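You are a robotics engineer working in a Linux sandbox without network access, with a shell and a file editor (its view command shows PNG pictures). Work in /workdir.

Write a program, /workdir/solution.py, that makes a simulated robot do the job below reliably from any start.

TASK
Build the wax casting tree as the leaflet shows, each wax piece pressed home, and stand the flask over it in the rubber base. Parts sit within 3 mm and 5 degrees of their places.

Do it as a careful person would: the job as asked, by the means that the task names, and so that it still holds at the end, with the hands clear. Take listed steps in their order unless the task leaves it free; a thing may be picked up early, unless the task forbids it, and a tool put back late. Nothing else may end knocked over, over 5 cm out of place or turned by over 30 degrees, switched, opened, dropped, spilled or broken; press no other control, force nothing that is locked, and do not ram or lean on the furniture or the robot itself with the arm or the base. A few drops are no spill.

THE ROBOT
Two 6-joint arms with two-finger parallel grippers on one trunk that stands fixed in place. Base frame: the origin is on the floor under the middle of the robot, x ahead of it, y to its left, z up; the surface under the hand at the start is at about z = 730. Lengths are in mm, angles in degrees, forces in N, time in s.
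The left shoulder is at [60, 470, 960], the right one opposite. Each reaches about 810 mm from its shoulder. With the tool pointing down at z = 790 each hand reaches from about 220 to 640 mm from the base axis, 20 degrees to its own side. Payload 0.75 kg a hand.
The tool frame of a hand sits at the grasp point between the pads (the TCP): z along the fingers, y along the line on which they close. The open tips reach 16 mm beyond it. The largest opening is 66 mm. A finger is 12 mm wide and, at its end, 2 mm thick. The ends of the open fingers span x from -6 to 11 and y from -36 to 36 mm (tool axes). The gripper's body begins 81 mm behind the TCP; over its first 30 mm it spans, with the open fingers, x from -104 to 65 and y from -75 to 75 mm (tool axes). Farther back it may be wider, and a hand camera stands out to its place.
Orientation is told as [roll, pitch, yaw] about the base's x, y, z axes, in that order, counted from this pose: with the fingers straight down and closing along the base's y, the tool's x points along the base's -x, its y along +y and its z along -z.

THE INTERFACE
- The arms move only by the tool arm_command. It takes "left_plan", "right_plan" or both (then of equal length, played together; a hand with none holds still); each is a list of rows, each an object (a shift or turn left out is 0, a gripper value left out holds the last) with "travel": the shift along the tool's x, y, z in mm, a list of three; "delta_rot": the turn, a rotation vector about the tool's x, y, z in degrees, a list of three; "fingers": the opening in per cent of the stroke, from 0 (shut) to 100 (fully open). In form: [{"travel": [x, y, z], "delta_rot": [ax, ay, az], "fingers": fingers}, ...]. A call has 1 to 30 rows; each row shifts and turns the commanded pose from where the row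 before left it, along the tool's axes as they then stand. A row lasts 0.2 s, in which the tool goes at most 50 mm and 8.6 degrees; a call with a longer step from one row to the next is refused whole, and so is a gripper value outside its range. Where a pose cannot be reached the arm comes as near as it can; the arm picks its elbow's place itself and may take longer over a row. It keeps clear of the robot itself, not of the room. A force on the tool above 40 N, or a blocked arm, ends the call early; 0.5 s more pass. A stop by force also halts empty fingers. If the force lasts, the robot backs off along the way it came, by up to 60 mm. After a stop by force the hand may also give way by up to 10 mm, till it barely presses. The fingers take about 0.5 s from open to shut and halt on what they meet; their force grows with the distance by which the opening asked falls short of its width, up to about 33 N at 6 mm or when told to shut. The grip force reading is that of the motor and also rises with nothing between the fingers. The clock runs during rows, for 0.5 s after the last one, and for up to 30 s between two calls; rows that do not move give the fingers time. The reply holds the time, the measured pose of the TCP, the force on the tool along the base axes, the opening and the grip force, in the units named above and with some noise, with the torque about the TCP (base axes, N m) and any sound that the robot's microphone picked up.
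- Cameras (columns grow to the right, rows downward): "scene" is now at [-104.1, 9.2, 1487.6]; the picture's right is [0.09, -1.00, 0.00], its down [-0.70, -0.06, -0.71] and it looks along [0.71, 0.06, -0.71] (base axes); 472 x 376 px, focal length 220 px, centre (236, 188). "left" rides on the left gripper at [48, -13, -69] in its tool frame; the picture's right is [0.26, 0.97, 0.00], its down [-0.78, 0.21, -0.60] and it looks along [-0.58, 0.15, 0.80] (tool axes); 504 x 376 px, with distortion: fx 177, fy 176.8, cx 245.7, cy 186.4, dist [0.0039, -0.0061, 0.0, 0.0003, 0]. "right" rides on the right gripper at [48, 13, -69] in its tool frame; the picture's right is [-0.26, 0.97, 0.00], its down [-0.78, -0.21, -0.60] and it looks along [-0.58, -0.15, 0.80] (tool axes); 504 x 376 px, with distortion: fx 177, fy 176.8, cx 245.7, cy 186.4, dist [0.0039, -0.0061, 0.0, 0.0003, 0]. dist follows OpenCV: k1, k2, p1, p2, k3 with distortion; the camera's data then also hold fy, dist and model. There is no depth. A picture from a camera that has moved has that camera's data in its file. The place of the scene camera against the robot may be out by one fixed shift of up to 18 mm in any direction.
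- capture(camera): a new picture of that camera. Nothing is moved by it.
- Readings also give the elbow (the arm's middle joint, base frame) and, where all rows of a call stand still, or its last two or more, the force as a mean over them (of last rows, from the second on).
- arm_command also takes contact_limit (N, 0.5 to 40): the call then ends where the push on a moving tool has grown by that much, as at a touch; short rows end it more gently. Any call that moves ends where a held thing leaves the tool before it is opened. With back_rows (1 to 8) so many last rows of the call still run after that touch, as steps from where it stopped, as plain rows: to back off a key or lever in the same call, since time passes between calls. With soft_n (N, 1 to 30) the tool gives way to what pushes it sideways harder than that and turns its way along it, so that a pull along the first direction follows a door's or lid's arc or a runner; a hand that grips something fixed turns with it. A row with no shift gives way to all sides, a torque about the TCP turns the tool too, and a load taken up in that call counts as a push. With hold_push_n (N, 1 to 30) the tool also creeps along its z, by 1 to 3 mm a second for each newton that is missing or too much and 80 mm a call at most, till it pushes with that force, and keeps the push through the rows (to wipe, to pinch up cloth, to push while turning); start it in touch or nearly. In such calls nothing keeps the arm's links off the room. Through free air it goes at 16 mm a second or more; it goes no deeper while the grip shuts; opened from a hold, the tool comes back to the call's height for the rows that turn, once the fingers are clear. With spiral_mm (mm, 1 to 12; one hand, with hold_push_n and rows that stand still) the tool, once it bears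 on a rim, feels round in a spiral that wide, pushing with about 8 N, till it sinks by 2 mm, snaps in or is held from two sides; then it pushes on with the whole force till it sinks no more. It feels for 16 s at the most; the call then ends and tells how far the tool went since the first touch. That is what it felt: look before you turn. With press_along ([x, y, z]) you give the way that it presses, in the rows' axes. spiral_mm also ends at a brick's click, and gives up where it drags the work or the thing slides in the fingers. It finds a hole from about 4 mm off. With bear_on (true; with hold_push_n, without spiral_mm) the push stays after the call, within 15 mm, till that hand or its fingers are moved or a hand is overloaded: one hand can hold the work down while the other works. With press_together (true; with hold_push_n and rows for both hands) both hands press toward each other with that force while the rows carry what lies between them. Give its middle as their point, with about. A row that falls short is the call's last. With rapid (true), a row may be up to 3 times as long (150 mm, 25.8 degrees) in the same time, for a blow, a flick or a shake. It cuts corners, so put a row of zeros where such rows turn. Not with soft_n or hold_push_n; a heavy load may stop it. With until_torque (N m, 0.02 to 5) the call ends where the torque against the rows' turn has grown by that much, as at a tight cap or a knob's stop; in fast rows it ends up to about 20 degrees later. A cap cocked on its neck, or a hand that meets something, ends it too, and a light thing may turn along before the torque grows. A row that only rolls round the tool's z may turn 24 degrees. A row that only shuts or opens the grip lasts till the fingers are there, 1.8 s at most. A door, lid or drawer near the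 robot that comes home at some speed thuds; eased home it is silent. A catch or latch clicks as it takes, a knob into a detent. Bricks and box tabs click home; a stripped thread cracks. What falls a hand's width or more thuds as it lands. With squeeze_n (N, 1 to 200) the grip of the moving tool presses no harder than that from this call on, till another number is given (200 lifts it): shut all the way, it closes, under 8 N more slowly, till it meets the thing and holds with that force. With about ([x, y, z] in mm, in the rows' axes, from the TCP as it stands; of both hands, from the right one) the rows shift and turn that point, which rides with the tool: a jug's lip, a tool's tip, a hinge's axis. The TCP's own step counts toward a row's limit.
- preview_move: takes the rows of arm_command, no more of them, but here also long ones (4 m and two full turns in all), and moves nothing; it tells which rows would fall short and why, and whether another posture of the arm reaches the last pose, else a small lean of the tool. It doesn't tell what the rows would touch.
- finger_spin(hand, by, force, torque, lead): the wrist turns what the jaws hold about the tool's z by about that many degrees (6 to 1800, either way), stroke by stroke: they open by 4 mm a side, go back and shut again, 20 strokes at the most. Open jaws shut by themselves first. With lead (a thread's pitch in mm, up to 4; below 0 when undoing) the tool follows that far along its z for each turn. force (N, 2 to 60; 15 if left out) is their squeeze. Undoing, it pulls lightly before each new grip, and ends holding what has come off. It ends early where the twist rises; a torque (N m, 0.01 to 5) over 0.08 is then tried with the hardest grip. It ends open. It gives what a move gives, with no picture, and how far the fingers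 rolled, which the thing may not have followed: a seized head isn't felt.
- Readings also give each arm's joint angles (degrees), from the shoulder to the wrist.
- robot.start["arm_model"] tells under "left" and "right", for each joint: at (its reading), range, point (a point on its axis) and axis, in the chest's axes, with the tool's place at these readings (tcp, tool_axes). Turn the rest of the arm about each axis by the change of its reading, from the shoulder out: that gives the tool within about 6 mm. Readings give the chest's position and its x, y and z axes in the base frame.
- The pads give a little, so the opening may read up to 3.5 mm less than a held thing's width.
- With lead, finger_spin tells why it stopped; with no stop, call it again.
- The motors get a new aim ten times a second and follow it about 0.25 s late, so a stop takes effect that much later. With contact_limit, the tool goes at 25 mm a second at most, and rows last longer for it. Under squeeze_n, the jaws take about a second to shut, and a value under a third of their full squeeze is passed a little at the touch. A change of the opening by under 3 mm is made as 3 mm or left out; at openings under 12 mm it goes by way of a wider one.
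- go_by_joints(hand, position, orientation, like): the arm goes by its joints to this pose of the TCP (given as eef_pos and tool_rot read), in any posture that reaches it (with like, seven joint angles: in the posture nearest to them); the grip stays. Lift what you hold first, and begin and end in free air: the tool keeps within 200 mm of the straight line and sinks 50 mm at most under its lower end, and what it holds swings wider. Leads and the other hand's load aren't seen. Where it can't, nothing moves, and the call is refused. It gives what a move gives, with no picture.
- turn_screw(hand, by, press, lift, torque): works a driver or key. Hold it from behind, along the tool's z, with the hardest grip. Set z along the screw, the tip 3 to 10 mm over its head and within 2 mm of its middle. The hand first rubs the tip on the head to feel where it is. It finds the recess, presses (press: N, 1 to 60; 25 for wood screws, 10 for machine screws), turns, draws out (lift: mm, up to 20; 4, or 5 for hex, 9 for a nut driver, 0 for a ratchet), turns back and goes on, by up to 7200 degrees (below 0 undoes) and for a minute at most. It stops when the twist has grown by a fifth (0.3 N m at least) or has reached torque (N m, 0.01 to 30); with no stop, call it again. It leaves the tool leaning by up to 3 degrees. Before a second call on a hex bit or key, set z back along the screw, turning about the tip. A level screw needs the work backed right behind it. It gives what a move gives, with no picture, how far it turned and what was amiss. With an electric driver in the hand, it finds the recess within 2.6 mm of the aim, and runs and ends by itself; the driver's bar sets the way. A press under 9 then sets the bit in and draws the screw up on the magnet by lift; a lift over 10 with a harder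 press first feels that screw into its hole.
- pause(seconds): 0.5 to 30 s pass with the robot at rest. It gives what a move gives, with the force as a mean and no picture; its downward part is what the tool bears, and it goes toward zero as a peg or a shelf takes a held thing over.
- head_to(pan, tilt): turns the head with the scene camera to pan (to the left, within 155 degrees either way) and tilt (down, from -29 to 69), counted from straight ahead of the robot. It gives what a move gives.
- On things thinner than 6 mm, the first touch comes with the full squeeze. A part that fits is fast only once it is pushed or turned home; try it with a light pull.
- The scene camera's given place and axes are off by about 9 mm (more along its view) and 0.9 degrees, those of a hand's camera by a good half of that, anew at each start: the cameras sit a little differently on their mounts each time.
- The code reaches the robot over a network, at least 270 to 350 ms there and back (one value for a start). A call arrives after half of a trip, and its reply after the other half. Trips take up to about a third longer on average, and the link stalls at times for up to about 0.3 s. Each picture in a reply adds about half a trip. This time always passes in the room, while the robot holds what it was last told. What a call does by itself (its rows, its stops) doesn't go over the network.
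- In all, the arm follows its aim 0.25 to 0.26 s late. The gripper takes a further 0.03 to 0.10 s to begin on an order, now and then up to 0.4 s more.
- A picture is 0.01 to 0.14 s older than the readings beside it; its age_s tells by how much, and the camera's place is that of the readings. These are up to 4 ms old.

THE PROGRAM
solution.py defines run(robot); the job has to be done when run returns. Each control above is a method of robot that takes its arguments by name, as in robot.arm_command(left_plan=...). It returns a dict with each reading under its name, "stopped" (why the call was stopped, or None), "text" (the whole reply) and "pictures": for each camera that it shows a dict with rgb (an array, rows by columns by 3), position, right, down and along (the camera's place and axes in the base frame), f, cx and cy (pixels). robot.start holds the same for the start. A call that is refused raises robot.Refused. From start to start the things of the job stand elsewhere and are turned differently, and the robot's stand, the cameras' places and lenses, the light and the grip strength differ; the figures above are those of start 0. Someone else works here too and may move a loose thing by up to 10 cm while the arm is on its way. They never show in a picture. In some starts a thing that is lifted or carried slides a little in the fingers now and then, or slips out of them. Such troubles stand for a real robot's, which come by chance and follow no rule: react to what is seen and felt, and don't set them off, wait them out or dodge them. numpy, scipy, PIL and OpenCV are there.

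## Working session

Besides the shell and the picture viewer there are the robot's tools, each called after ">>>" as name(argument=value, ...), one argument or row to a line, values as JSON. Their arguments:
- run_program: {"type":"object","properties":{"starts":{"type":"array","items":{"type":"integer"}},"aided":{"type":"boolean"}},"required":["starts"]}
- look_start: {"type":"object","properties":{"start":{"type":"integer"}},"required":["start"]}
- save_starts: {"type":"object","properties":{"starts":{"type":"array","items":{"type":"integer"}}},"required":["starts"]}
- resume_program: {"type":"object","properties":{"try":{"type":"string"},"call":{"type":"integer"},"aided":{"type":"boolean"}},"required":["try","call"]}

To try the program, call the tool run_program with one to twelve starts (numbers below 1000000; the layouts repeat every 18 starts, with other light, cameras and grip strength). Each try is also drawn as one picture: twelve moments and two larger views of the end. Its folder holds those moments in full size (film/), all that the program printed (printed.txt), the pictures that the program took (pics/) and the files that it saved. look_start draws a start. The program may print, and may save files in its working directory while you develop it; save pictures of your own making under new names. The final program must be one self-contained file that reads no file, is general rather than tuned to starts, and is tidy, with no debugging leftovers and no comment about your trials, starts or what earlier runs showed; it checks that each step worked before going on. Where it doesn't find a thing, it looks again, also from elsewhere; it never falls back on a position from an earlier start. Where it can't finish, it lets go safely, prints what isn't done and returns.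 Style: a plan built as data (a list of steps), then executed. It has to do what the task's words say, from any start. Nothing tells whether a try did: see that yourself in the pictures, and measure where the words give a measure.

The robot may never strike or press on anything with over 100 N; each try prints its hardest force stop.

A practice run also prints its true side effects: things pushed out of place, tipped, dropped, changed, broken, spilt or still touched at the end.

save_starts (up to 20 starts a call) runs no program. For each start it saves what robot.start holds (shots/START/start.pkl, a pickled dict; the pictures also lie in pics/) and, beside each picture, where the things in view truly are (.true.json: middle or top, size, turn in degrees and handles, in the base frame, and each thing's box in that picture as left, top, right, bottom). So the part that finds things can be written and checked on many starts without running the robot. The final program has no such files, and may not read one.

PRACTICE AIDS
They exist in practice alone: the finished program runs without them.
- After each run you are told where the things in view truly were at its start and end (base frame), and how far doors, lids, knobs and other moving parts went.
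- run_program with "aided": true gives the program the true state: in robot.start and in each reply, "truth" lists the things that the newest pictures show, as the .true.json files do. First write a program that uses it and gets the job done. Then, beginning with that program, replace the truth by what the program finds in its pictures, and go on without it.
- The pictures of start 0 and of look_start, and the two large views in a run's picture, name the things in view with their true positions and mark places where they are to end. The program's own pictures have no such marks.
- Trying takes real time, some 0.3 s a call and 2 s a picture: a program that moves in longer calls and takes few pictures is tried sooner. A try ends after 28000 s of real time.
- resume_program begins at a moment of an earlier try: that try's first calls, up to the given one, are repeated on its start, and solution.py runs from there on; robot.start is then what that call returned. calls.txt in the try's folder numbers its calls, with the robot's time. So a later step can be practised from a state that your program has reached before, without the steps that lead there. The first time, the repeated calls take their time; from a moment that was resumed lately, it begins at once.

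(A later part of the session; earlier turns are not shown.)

```bash
cd /workdir && cat src/a_* src/b_* src/c_* src/d_*
```

```text
"""Builds the wax casting tree and stands the flask over it.

Every thing is a solid model whose outline is fitted to the camera pictures. One Kalman filter
holds the places of the things together with the errors of the arms and of the cameras.
Lengths are in mm and joint angles in degrees.
"""
import contextlib
import functools
import itertools

import cv2
import numpy as np
from scipy.linalg import block_diag
from scipy.spatial import ConvexHull
from scipy.spatial.distance import cdist
from scipy.spatial.transform import Rotation

# ------------------------------------------------------------------------------------ geometry

EX, EY, EZ = np.eye(3)
DEG = np.pi / 180


class Trouble(Exception):
    """A step could not be done."""


def unit(v):
    return v / np.maximum(np.linalg.norm(v, axis=-1, keepdims=True), 1e-12)


def skew(v):
    return np.array([[0, -v[2], v[1]], [v[2], 0, -v[0]], [-v[1], v[0], 0]])


def turn(vector):
    """The rotation matrix of a rotation vector in radians."""
    angle = max(np.linalg.norm(vector), 1e-12)
    K = skew(np.asarray(vector) / angle)
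    return np.eye(3) + np.sin(angle) * K + (1 - np.cos(angle)) * K @ K


def pose(R=np.eye(3), p=(0, 0, 0)):
    T = np.eye(4)
    T[:3, :3], T[:3, 3] = R, p
    return T


def shift(x=0, y=0, z=0):
    return pose(p=(x, y, z))


def spin(degrees, axis=EZ):
    return pose(turn(axis * degrees * DEG))


def inverse(T):
    return pose(T[:3, :3].T, -T[:3, :3].T @ T[:3, 3])


def carry(T, points):
    return np.asarray(points) @ T[:3, :3].T + T[:3, 3]


def twist(x):
    return pose(turn(x[3:]), x[:3])


def untwist(T):
    return np.r_[T[:3, 3], Rotation.from_matrix(T[:3, :3]).as_rotvec()]


def adjoint(T):
    R = T[:3, :3]
    return np.block([[R, skew(T[:3, 3]) @ R], [np.zeros((3, 3)), R]])


def between(A, B, share):
    return A @ twist(share * untwist(inverse(A) @ B))


def heading(T):
    return np.arctan2(T[1, 0], T[0, 0]) / DEG


def angle_between(a, b):
    return np.arccos(np.clip(unit(a) @ unit(b), -1, 1)) / DEG


def wrap(angle, period=360):
    return (angle + period / 2) % period - period / 2


def spread(mm, degrees):
    """Six standard deviations of a pose; each argument is one number or three."""
    return np.r_[np.ones(3) * mm, np.ones(3) * degrees * DEG]


def distinct(rows, cell):
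    """One of the rows for each cell of a grid."""
    return rows[np.unique(np.round(rows / cell) + 0.0, axis=0, return_index=True)[1]]


def box(*ranges):
    return np.array(list(itertools.product(*ranges)), float)


def circle(radius, sides):
    t = np.arange(sides + 1) * 2 * np.pi / sides
    return radius * (1 + (np.pi / sides) ** 2 / 3) * np.c_[np.cos(t), np.sin(t)]


def rod(a, b, radius, end_radius=None, sides=16):
    a, b = np.array(a, float), np.array(b, float)
    along = unit(b - a)
    across = unit(np.cross(along, EY if abs(along[1]) < 0.9 else EX))
    rim = circle(1, sides)[1:] @ [across, np.cross(along, across)]
    return np.vstack([a + radius * rim, b + (end_radius or radius) * rim])


def post(x, y, low, high, radius, end_radius=None, sides=16):
    return rod([x, y, low], [x, y, high], radius, end_radius, sides)


def lathe(section, sides):
    """The convex pieces of a ring whose section is given as (radius, z) corners."""
    rims = np.array([np.c_[circle(r, sides), np.full(sides + 1, z)] for r, z in section])
    return [rims[:, i:i + 2].reshape(-1, 3) for i in range(sides)]


def tube(inner, outer, low, high, sides=36):
    return lathe(list(itertools.product((inner, outer), (low, high))), sides)


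def loft(sections):
    return [np.vstack(pair) for pair in zip(sections, sections[1:])]


class Shape:
    """A solid made of convex parts, given as (material, list of corner arrays) pairs."""

    def __init__(self, *groups):
        self.parts = [corners for _, parts in groups for corners in parts]
        self.material = np.array([material for material, parts in groups for _ in parts])
        self.faces, balls, edges = [], [], []
        for number, corners in enumerate(self.parts):
            hull = ConvexHull(corners)
            normals = hull.equations[:, :3]
            self.faces.append(distinct(hull.equations, 1e-4))
            middle = (corners.min(0) + corners.max(0)) / 2
            balls.append([*middle, np.linalg.norm(corners - middle, axis=1).max()])
            edges += [[*corners[face[i - 1]], *corners[face[i - 2]], *normals[f], *normals[other], number]
                      for f, face in enumerate(hull.simplices) for i, other in enumerate(hull.neighbors[f])
                      if other > f and normals[f] @ normals[other] < 0.99999]
        most = max(map(len, self.faces))
        self.planes = np.array([np.vstack([p, np.tile(p[0], (most - len(p), 1))]) for p in self.faces])
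        self.balls, self.edges = np.array(balls), np.array(edges)
        self.corners = np.vstack(self.parts)
        self.middle, self.half = (self.corners.min(0) + self.corners.max(0)) / 2, np.ptp(self.corners, axis=0) / 2
        self.radius = np.linalg.norm(self.corners - self.middle, axis=1).max()
        self.probes = distinct(self.corners, 2 + self.radius / 12)

    def cast(self, eye, rays):
        """Distance, material and surface normal where each ray first meets the solid."""
        offset = self.balls[:, :3] - eye
        tangent = (offset ** 2).sum(1) - self.balls[:, 3] ** 2
        near = offset @ rays.T > np.where(tangent > 0, np.sqrt(np.abs(tangent)), -np.inf)[:, None]
        nearness, material, normal = np.full(len(rays), 1e-9), np.full(len(rays), ROOM), np.zeros_like(rays)
        for part in np.flatnonzero(near.any(1)):
            ray, normals = np.flatnonzero(near[part]), self.faces[part][:, :3]
            height = normals @ eye + self.faces[part][:, 3] + 1e-9
            crossing = (normals / -height[:, None]) @ rays[ray].T
            entries = crossing[height > 0]
            entry = entries.min(0) if len(entries) else 0
            hit = entry > np.maximum(crossing[height < 0].max(0), nearness[ray])
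            if hit.any():
                nearness[ray[hit]], material[ray[hit]] = entry[hit], self.material[part]
                normal[ray[hit]] = normals[height > 0][entries[:, hit].argmin(0)]
        return 1 / nearness, material, normal

    def outline(self, eye, step):
        """Points on the outline and the creases, a given angle apart, with their outward normals."""
        a, b, first, second = np.split(self.edges[:, :12], 4, axis=1)
        front, other = ((eye - a) * first).sum(1) > 0, ((eye - a) * second).sum(1) > 0
        keep = (front != other) | (front & ((first * second).sum(1) < 0.5))
        a, b, outward, part = a[keep], b[keep], (first + second)[keep], self.edges[keep, 12].astype(int)
        length = np.linalg.norm(unit(a - eye) - unit(b - eye), axis=1) / step
        ends = np.r_[0, np.cumsum(length)]
        at = np.arange(0.5, ends[-1])
        i = np.searchsorted(ends, at) - 1
        points = a[i] + ((at - ends[i]) / length[i])[:, None] * (b - a)[i]
        normals = unit(np.cross((b - a)[i], points - eye))
        normals *= np.sign((normals * outward[i]).sum(1) + 1e-9)[:, None]
        return points, normals, self.material[part[i]]

    def filling(self, step):
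        """A grid of points that fills the solid."""
        grid = self.middle + box(*[np.arange(step / 2 - half, half, step) for half in self.half])
        return grid[np.any([(grid @ p[:, :3].T + p[:, 3]).max(1) < 0 for p in self.planes], axis=0)]

    def clearance(self, points, radii, within):
        """A lower bound of the distance between the solid and a set of balls."""
        near = (np.abs(points - self.middle) - self.half).max(1) - radii < within
        if not near.any():
            return within
        points, radii = points[near], radii[near]
        rough = np.linalg.norm(points[:, None] - self.balls[:, :3], axis=2) - self.balls[:, 3]
        i, part = np.nonzero(rough - radii[:, None] < within)
        planes = self.planes[part]
        distance = (np.einsum("nfj,nj->nf", planes[..., :3], points[i]) + planes[..., 3]).max(1)
        return (np.maximum(distance, rough[i, part]) - radii[i]).min(initial=within)


# -------------------------------------------------------------------------------------- models

ROOM, TABLE, BOARD, WOOD, YELLOW, RED, GREEN, RUBBER, STEEL, SHADE, HOLE, FINGER, ROBOT = range(13)
# How each material looks beside the board: log(R/G), log(G/B) and a share of log brightness.
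LOOKS = np.array([[-0.15, -0.15, 0.2], [-0.05, 0.1, 0.25], [0, 0, 0], [0.15, 0.2, 0.1], [0.05, 0.7, 0.15],
                  [0.9, -0.15, -0.1], [-0.9, 0.25, 0.05], [-0.25, -0.25, -0.35], [-0.08, -0.08, -0.15],
                  [-0.08, -0.08, -0.45], [0, 0, -0.7], [-0.25, -0.25, -0.35], [-0.25, -0.25, -0.35]])

PEG = 9.0
BOSS_TOP, BASE_FLOOR, BASE_RIM, RACK_TOP = 22.0, 8.0, 20.0, 14.0
RED_TOP, RED_CUP_TOP, GREEN_TOP, GREEN_CUP_TOP = 45.5, 29.2, 53.5, 40.5
RED_CUPS = [(27, 0), (0, 27), (-27, 0), (0, -27)]
GREEN_CUPS = [(17.7, 17.7), (-17.7, 17.7), (-17.7, -17.7), (17.7, -17.7)]
RACKS = {"ring": [(-110, y) for y in (290, 240, 190, 140)],
         "leaf": [(-20, y) for y in (290, 240, 190, 140)],
         "fan": [(70, 190)]}
LOOSE = ("red", "green", "flask")
PUCKS = [(-105, -135), (-105, -225)]
FLASK_RADIUS, FLASK_BORE, FLASK_HEIGHT, FLASK_WEIGHT = 44.3, 42.3, 140.0, 4.5
FLASK_HOLES = [(angle + 15 * (row % 2), 30 + 20 * row) for row in range(5) for angle in range(0, 360, 30)]


def round_hole(x, y, z):
    return post(x, y, z - 0.1, z + 0.05, 2.2, sides=12)


def square_hole(x, y, z):
    return box((x - 3.1, x + 3.1), (y - 3.1, y + 3.1), (z - 0.1, z + 0.05))


def tier(colour, trunk, hole, cups, cup_top):
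    low = cup_top - 12.5
    return Shape((colour, [box((-2.7, 2.7), (-2.7, 2.7), (0, PEG)), *trunk]),
                 (colour, [post(x, y, low, cup_top, 5.1) for x, y in cups]),
                 (colour, [rod([0, 0, low - 4.7], [x, y, low + 0.5], 2.3, sides=8) for x, y in cups]),
                 (HOLE, [hole] + [round_hole(x, y, cup_top) for x, y in cups]))


def flat_piece(sections):
    stem = [post(0, 0, 0.1, PEG, 1.85, 2, sides=12), post(0, 0, PEG, 14, 3.55, 1.95, sides=12)]
    return Shape((YELLOW, stem + loft(sections)))


def blade(taper, widths):
    """A leaf-like piece with a lens-shaped section, from its half widths at several heights."""
    lens = np.sign(circle(1, 12)[1:]) * np.abs(circle(1, 12)[1:]) ** 0.8
    return flat_piece([np.c_[lens * [2 + taper * (width - 7), width], np.full(12, z)] for z, width in widths])


def band():
    section = [(side * share, radius) for side in (-1, 1) for share, radius in ((0.7, 9.3), (1, 10.1), (0.65, 10.9))]
    return flat_piece([np.array([[x * (3.07 + 0.66 * z), radius * y, 24.9 + radius * z] for x, radius in section])
                       for y, z in circle(1, 20)])


def finger(side, grow=0.0):
    """One finger in the tool's frame, with the jaws shut."""
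    sections = [(16 + grow, -1.2, 7.9, 1.1), (-20, -13.6, 15.4, 17.1), (-38, -19.6, 19.2, 24.4),
                (-48, -23, 28.1, 25.4), (-54, -25, 27.8, 26), (-60, -23.5, 23.2, 27.9), (-81, -17, 17, 26)]
    parts = loft([box((far - grow, near + grow), side * np.array([1.55 - 0.09 * z - grow, back + grow]), (z,))
                  for z, far, near, back in sections])
    return Shape((ROBOT if grow else FINGER, parts[:2]), (ROBOT, parts[2:]))


SHAPES = {
    "board": Shape((BOARD, [box((-180, 140), (-330, 330), (-9, 0))]),
                   (WOOD, [box((x - 11, x + 11), (120, 310), (0, RACK_TOP)) for (x, _), *_ in RACKS.values()]),
                   (WOOD, tube(52.6, 59.9, 0, 6) + [post(x, y, 0, RACK_TOP, 14) for x, y in PUCKS]),
                   (HOLE, [round_hole(x, y, RACK_TOP) for holes in RACKS.values() for x, y in holes]),
                   (HOLE, [square_hole(x, y, RACK_TOP) for x, y in PUCKS])),
    "base": Shape((RUBBER, tube(45, 52, 0, BASE_RIM) + [post(0, 0, 0, BASE_FLOOR, 48), post(0, 0, 0, BOSS_TOP, 12)]),
                  (HOLE, [square_hole(0, 0, BOSS_TOP)])),
    "red": tier(RED, [post(0, 0, PEG, RED_TOP, 5.9), post(0, 0, 34, RED_TOP, 6.8)],
                square_hole(0, 0, RED_TOP), RED_CUPS, RED_CUP_TOP),
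    "green": tier(GREEN, [post(0, 0, PEG, GREEN_TOP, 5.9)], round_hole(0, 0, GREEN_TOP), GREEN_CUPS, GREEN_CUP_TOP),
    "ring": band(),
    "leaf": blade(0.09, [(13, 0.9), (16, 3.2), (20, 6.5), (25, 8.2), (30, 7.9), (35, 6.2), (39, 3.9), (43.4, 0.4)]),
    "fan": blade(0, [(13, 1.45), (18, 2.45), (24, 4.45), (30, 7.5), (35, 10.5), (38, 9.8), (40.9, 2.2)]),
    "flask": Shape((STEEL, tube(FLASK_BORE, FLASK_RADIUS, 0, FLASK_HEIGHT)),
                   (SHADE, tube(FLASK_BORE - 0.1, FLASK_BORE + 0.1, 0, FLASK_HEIGHT - 0.1)),
                   (HOLE, [carry(spin(angle), rod([FLASK_RADIUS, 0, z], [FLASK_RADIUS + 0.15, 0, z], 4.7, sides=10))
                           for angle, z in FLASK_HOLES])),
    "table": Shape((TABLE, [box((-215, 330), (-370, 900), (-40, -9))])),
    "leaflet": Shape((ROOM, [np.vstack([box((150, 230), (-330, 330), (-9,)), box((200, 230), (-330, 330), (265,))])])),
    "platform": Shape((ROBOT, [box((-300, 203), (-630, 630), (755, 835)), box((-300, -60), (-90, 90), (835, 1550))])),
}


# -------------------------------------------------------------------------------------- belief

class Belief:
    """The covariance of all that is uncertain. Each node owns some entries of the error state."""

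    def __init__(self):
        self.nodes, self.P = [], np.zeros((0, 0))

    def add(self, node, sigma):
        self.nodes.append(node)
        self.P = block_diag(self.P, np.diag(sigma ** 2))
        return slice(len(self.P) - len(sigma), len(self.P))

    def root(self):
        values, vectors = np.linalg.eigh(self.P)
        return vectors * np.sqrt(np.maximum(values, 0))

    def correct(self, x, P):
        for node in self.nodes:
            node.absorb(x[node.slot])
        self.P = (P + P.T) / 2

    def measure(self, H, error, sigma):
        gain = self.P @ H.T @ np.linalg.inv(H @ self.P @ H.T + np.diag(sigma ** 2))
        self.correct(gain @ error, self.P - gain @ H @ self.P)


class Frame:
    """A pose on a parent frame; with sigma it is uncertain and part of the belief."""

    def __init__(self, belief, parent, T, sigma=None):
        self.belief, self.parent, self.T = belief, parent, T
        self.slot = None if sigma is None else belief.add(self, sigma)

    def absorb(self, x):
        self.T = self.T @ twist(x)

    def world(self, x=None):
        T = self.T if x is None or self.slot is None else self.T @ twist(x[self.slot])
        return self.parent.world(x) @ T if self.parent else T

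    @property
    def position(self):
        return self.world()[:3, 3]

    def jacobian(self):
        """The twist of this frame, in the world's axes, for each entry of the error state."""
        J = self.parent.jacobian() if self.parent else np.zeros((6, len(self.belief.P)))
        if self.slot is not None:
            J[:, self.slot] += adjoint(self.world())
< truncated lines 352-372 >
...verse(T)) @ (self.jacobian() - parent.jacobian())
        self.belief.P = F @ self.belief.P @ F.T
        self.parent, self.T = parent, inverse(parent.world()) @ T

    def pin(self, T, sigma, at=np.eye(4)):
        """Takes the pose on the parent to be T, as firmly as sigma says in the axes of `at`."""
        H = np.zeros((6, len(self.belief.P)))
        H[:, self.slot] = adjoint(inverse(at))
        self.belief.measure(H, untwist(inverse(self.T @ at) @ T @ at), sigma)


class Body(Frame):
    """A solid at a frame.

    support: the share of its outline found in the last picture, of which `least` is needed to accept it.
    footing: the same for its peg alone.
    """

    def __init__(self, belief, name, shape, parent, T, sigma=None):
        super().__init__(belief, parent, T, sigma)
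        self.name, self.shape = name, shape
        self.support = self.footing = self.samples = self.misses = 0
        self.placed, self.least = False, 0.3 if name == "flask" else 0.4

    @property
    def middle(self):
        return carry(self.world(), self.shape.middle)


# -------------------------------------------------------------------------------------- vision

def first_hits(bodies, poses, eye, rays):
    """Distance, material and normal of the first surface along each ray."""
    distance, material, normal = np.full(len(rays), 1e9), np.full(len(rays), ROOM), np.zeros_like(rays)
    for body, T in zip(bodies, poses):
        offset, radius = carry(T, body.shape.middle) - eye, body.shape.radius
        near = np.flatnonzero(offset @ offset - (rays @ offset) ** 2 < radius ** 2)
        if len(near):
            far, stuff, facing = body.shape.cast(carry(inverse(T), eye), rays[near] @ T[:3, :3])
            closer = far < distance[near]
            i = near[closer]
            distance[i], material[i], normal[i] = far[closer], stuff[closer], facing[closer] @ T[:3, :3].T
    return distance, material, normal


class Outline:
    """The visible edge points of one body, in its own frame, with the change of look across each."""

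    def __init__(self, body, points, normals, contrast):
        self.body, self.points, self.normals, self.contrast = body, points, normals, contrast


class View:
    """A picture, taken by a camera whose pose is a frame of the belief."""

    def __init__(self, picture, camera):
        self.camera, self.rgb = camera, picture["rgb"]
        self.focal = np.array([picture["f"], picture.get("fy", picture["f"])])
        self.centre = np.array([picture["cx"], picture["cy"]])
        self.distortion = np.array(picture.get("dist", np.zeros(5)), float)
        self.size = np.array(self.rgb.shape[1::-1])
        self.colour = cv2.GaussianBlur(self.rgb.astype(np.float32), (0, 0), 0.6)
        r, g, b = np.log(self.colour + 8).transpose(2, 0, 1)
        self.looks = {0: np.dstack([r - g, g - b, (r + g) * 0.175])}
        self.noise = max(1.5, np.median(np.linalg.norm(self.colour[:, 2:] - self.colour[:, :-2], axis=2)) / 2)

    def pixels(self, points):
        """Projects points given in the camera's frame."""
        x, y = np.moveaxis(points[..., :2] / np.maximum(points[..., 2:], 1e-3), -1, 0)
        k1, k2, p1, p2, k3 = self.distortion
        r = np.minimum(x * x + y * y, 4)
        g = 1 + r * (k1 + r * (k2 + r * k3))
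        bent = [x * g + 2 * p1 * x * y + p2 * (r + 2 * x * x), y * g + 2 * p2 * x * y + p1 * (r + 2 * y * y)]
        return np.stack(bent, -1) * self.focal + self.centre

    def project(self, points):
        return self.pixels(carry(inverse(self.camera.world()), points))

    def rays(self, pixels):
        plain = (np.reshape(pixels, (-1, 1, 2)) - self.centre) / self.focal
        plain = cv2.undistortPoints(plain, np.eye(3), self.distortion)[:, 0]
        return unit(np.c_[plain, np.ones(len(plain))]) @ self.camera.world()[:3, :3].T

    def inside(self, pixels, margin=4):
        return ((pixels >= margin) & (pixels < self.size - margin)).all(-1)

    def look(self, blur):
        if blur not in self.looks:
            self.looks[blur] = cv2.GaussianBlur(self.looks[0], (0, 0), blur)
        return self.looks[blur]

    @staticmethod
    def at(image, pixels):
        """The image's values at an array of pixels of any shape."""
        count, depth = pixels.size // 2, image.shape[2:]
        rows = np.zeros((count // 500 + 1, 500, 2), np.float32)
        rows.reshape(-1, 2)[:count] = pixels.reshape(-1, 2)
        values = cv2.remap(image, rows, None, cv2.INTER_LINEAR, borderMode=cv2.BORDER_REPLICATE)
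        return values.reshape(-1, *depth)[:count].reshape(*pixels.shape[:-1], *depth)

    def outlines(self, wanted, scene, x=None):
        camera = self.camera.world(x)
        eye, poses, found = camera[:3, 3], [body.world(x) for body in scene], []
        for body in wanted:
            T = body.world(x)
            step = 1.5 if body.shape.radius < 50 else 3.5
            points, normals, inner = body.shape.outline(carry(inverse(T), eye), step / self.focal[0])
            seen = carry(inverse(camera) @ T, points)
            keep = (seen[:, 2] > 15) & self.inside(self.pixels(seen))
            found.append((points[keep], normals[keep], inner[keep], T))
        sight = np.vstack([carry(T, points) - eye for points, _, _, T in found])
        side = np.vstack([normals @ T[:3, :3].T for _, normals, _, T in found]) / self.focal[0]
        inner = np.concatenate([item[2] for item in found])
        far, rays = np.linalg.norm(sight, axis=1), unit(sight)
        hits = first_hits(scene, poses, eye, unit(np.vstack([rays, rays - side, rays + 1.5 * side])))
        distance, material, normal = (a.reshape(3, len(rays), *a.shape[1:]) for a in hits)
        crease = np.isin(inner, (WOOD, BOARD, RUBBER)) & ((normal[1] * normal[2]).sum(1) < 0.5)
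        visible = (distance[0] > far - 0.3) & (material[1] == inner) & ((material[2] != inner) | crease)
        visible &= (distance[2] > far * 0.95 - 3) & (material[2] != ROBOT) & ~np.isin(inner, (ROBOT, SHADE))
        visible &= (inner != HOLE) | ((normal[1] * rays).sum(1) < -0.45)
        contrast = LOOKS[inner] - LOOKS[material[2]]
        contrast[np.linalg.norm(contrast, axis=1) < 0.22] = 0
        cuts = np.cumsum([len(item[0]) for item in found])[:-1]
        return [Outline(body, points[ok], normals[ok], change[ok]) for body, (points, normals, _, _), ok, change
                in zip(wanted, found, np.split(visible, cuts), np.split(contrast, cuts)) if ok.sum() >= 8]

    def linearize(self, outline, T):
        """Pixels, outward directions and pixel shifts per twist of an outline at pose T in the camera."""
        seen = carry(T, outline.points)
        pixels = self.pixels(seen)
        slopes = np.stack([self.pixels(seen + 0.01 * axis) - pixels for axis in T[:3, :3].T], -1) / 0.01
        along = np.cross(outline.normals, unit(seen) @ T[:3, :3])
        across = unit(np.einsum("nij,nj->ni", slopes, along))[:, ::-1] * [1, -1]
        across *= np.sign(np.einsum("ni,nij,nj->n", across, slopes, outline.normals))[:, None]
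        return pixels, across, np.concatenate([slopes, np.cross(outline.points[:, None], slopes)], -1)

    def agreement(self, pixels, across, contrast, blur):
        """How well the picture changes across edge points as their materials lead one to expect."""
        image, step = self.look(blur), across * max(1.3, 1.2 * blur)
        change = self.at(image, pixels - step) - self.at(image, pixels + step)
        return (change * contrast).sum(-1) / np.maximum((contrast ** 2).sum(-1), 0.05) ** 0.75

    def edges(self, pixels, across, contrast, reach):
        """The distance from each point to the nearest fitting edge, and that edge's worth."""
        steps = np.arange(-np.ceil(reach) - 1, np.ceil(reach) + 1.1, 0.5)
        line, along = pixels[:, None] + across[:, None] * steps[:, None], across[:, None, ::-1] * [0.7, -0.7]
        profile = sum(self.at(self.colour, line + k * along) for k in (-1, 0, 1)) / 3
        slope = np.linalg.norm(profile[:, 2:] - profile[:, :-2], axis=2)
        before, peak, after = slope[:, :-2], slope[:, 1:-1], slope[:, 2:]
        fitting = np.clip(self.agreement(line[:, 2:-2], across[:, None], contrast[:, None], 0) / 0.2, 0, 1)
        fitting[~contrast.any(1)] = 0.5
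        worth = fitting * np.clip(peak / self.noise / 3 - 0.2, 0, 1) * (peak >= before) * (peak > after)
        rank = worth * np.sqrt(peak) * np.exp(-0.5 * (steps[2:-2] / reach) ** 2)
        best = np.arange(len(pixels)), rank.argmax(1)
        bend = np.minimum(before - 2 * peak + after, -1e-6)[best]
        return steps[2:-2][best[1]] + np.clip(0.25 * (before - after)[best] / bend, -0.5, 0.5), worth[best]

    def scan(self, frame, bodies, scene, poses):
        """How well the picture shows the bodies, for each of several poses of the frame they stand on."""
        outlines = self.outlines(bodies, scene)
        if not outlines:
            return np.zeros(len(poses))
        local = [inverse(frame.world()) @ outline.body.world() for outline in outlines]
        points = np.vstack([carry(T, outline.points) for outline, T in zip(outlines, local)])
        normals = np.vstack([outline.normals @ T[:3, :3].T for outline, T in zip(outlines, local)])
        contrast, scores = np.vstack([outline.contrast for outline in outlines]), []
        points, normals, contrast = points[::2], normals[::2], contrast[::2]
        for batch in np.array_split(poses, len(poses) // 1000 + 1):
            pixels, beside = (self.project(p @ batch[:, :3, :3].transpose(0, 2, 1) + batch[:, None, :3, 3])
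                              for p in (points, points + normals))
            fitting = self.agreement(pixels, unit(beside - pixels), contrast, 1)
            scores.append((np.clip(fitting * 2.5, -0.3, 1) * self.inside(pixels, 0)).mean(1))
        return np.concatenate(scores)

    def search(self, outlines, gains, rng):
        """A coarse search among the likely states for the one that puts the outlines on edges."""
        rows = []
        for outline, gain in zip(outlines, gains):
            pixels, across, shifts = self.linearize(outline, inverse(self.camera.world()) @ outline.body.world())
            usable = np.flatnonzero(outline.contrast.any(1))
            pick = usable[::1 + len(usable) // int(4 * np.sqrt(len(usable)) + 1)]
            rows.append((pixels[pick], across[pick], outline.contrast[pick], shifts[pick] @ gain))
        pixels, across, contrast, shifts = map(np.concatenate, zip(*rows))
        if len(pixels) < 8:
            return np.zeros(shifts.shape[2])
        flat = shifts.reshape(-1, shifts.shape[2])
        power, axes = np.linalg.eigh(flat.T @ flat / len(pixels))
        size, axes = np.sqrt(power[power > 0.1]), axes[:, power > 0.1]
        if size.max(initial=0) < 1:
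            return np.zeros(shifts.shape[2])
        shifts = (flat @ axes).T.astype(np.float32)
        states = rng.standard_normal((1500, len(size))) * 1.3
        for blur in [b for b in (6, 4, 4, 3, 2, 2) if b < size.max()] + [1, 1, 0, 0]:
            states[0] = 0
            moved = pixels + (states @ shifts).reshape(len(states), -1, 2)
            score = (np.clip(self.agreement(moved, across, contrast, blur) * 2.5, -0.3, 1) * self.inside(moved, 0))
            best = states[np.argsort((states ** 2).sum(1) - score.mean(1) * 150)[:25]]
            jitter = rng.standard_normal((500, len(size))) * np.minimum(0.6, max(blur, 0.7) * 0.6 / size)
            states = np.vstack([best[:1], best, best[rng.integers(25, size=500)] + jitter * rng.random((500, 1))])
        return axes @ best[0]

    def fit(self, wanted, scene, rng, needed=()):
        """Updates the belief from this picture; nothing changes unless the needed bodies are found."""
        belief = self.camera.belief
        count = len(belief.P)
        for body in wanted:
            body.support = body.samples = 0
        outlines = self.outlines(wanted, scene)
        if not outlines:
            return not needed
        root, own = belief.root(), self.camera.jacobian()
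        gains = {body: adjoint(inverse(body.world())) @ (body.jacobian() - own) @ root for body in wanted}
        state = self.search(outlines, [gains[o.body] for o in outlines], rng)
        slack = {body: np.zeros(7) for body in wanted}
        for round_, reach in enumerate((3.5, 3, 2.5, 2, 1.5, 1.5, 1.5)):
            x = root @ state
            if round_ in (0, 3):
                outlines = self.outlines(wanted, scene, x)
            camera, terms = inverse(self.camera.world(x)), []
            H, g = np.eye(count), -state
            for outline in outlines:
                body = outline.body
                term = self.evidence(outline, camera @ body.world(x), slack[body], reach)
                if round_ < 3 or body.support > 0.25:
                    terms.append((body, *term))
            for body, A, b, floor in terms:
                ease = A[:6] @ np.linalg.inv(A + np.linalg.inv(floor))
                H += gains[body].T @ (A[:6, :6] - ease @ A[:, :6]) @ gains[body]
                g = g + gains[body].T @ (b[:6] - ease @ b)
            step = np.linalg.solve(H, g)
            state = state + step
            for body, A, b, floor in terms:
                slack[body] = np.linalg.solve(A + np.linalg.inv(floor), b - A[:, :6] @ gains[body] @ step)
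        if any(body.support < body.least for body in needed):
            return False
        belief.correct(root @ state, root @ np.linalg.solve(H, root.T))
        return True

    def evidence(self, outline, T, slack, reach):
        """Normal equations for a body's twist and for a swelling of its outline, with their noise floor.

        The slimmer an outline is, the less it tells of movements along the line of sight.
        """
        body = outline.body
        pixels, across, shifts = self.linearize(outline, T)
        J = np.c_[np.einsum("ni,nij->nj", across, shifts), outline.contrast.any(1)]
        expected = J @ slack
        error, worth = self.edges(pixels + across * expected[:, None], across, outline.contrast, reach)
        weight = worth / (1 + (error / (0.6 * reach)) ** 2) ** 2
        usable, found = outline.contrast.any(1), worth * (np.abs(error) < 1)
        foot = found[usable & (outline.points[:, 2] < PEG + 5)]
        body.samples, body.support = usable.sum(), found[usable].sum() / max(usable.sum(), 1)
        body.footing = foot.mean() if len(foot) >= 10 and body.name in RACKS else 1
        weight *= min(1, np.sqrt(100 / len(weight))) / 0.6 ** 2
        centre = outline.points.mean(0)
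        sight = carry(T, centre) @ T[:3, :3]
        depth = adjoint(shift(*centre)) @ block_diag(sight[:, None], skew(unit(sight)))
        floor = np.diag(np.r_[spread(np.linalg.norm(sight) * 6e-4, 0.15 if body.shape.radius < 50 else 0.03), 0.2] ** 2)
        floor[:6, :6] += depth @ depth.T / (np.linalg.eigvalsh(np.cov(pixels.T))[0] + 4) ** 2
        return J.T @ (J * weight[:, None]), J.T @ (weight * (error + expected)), floor
```

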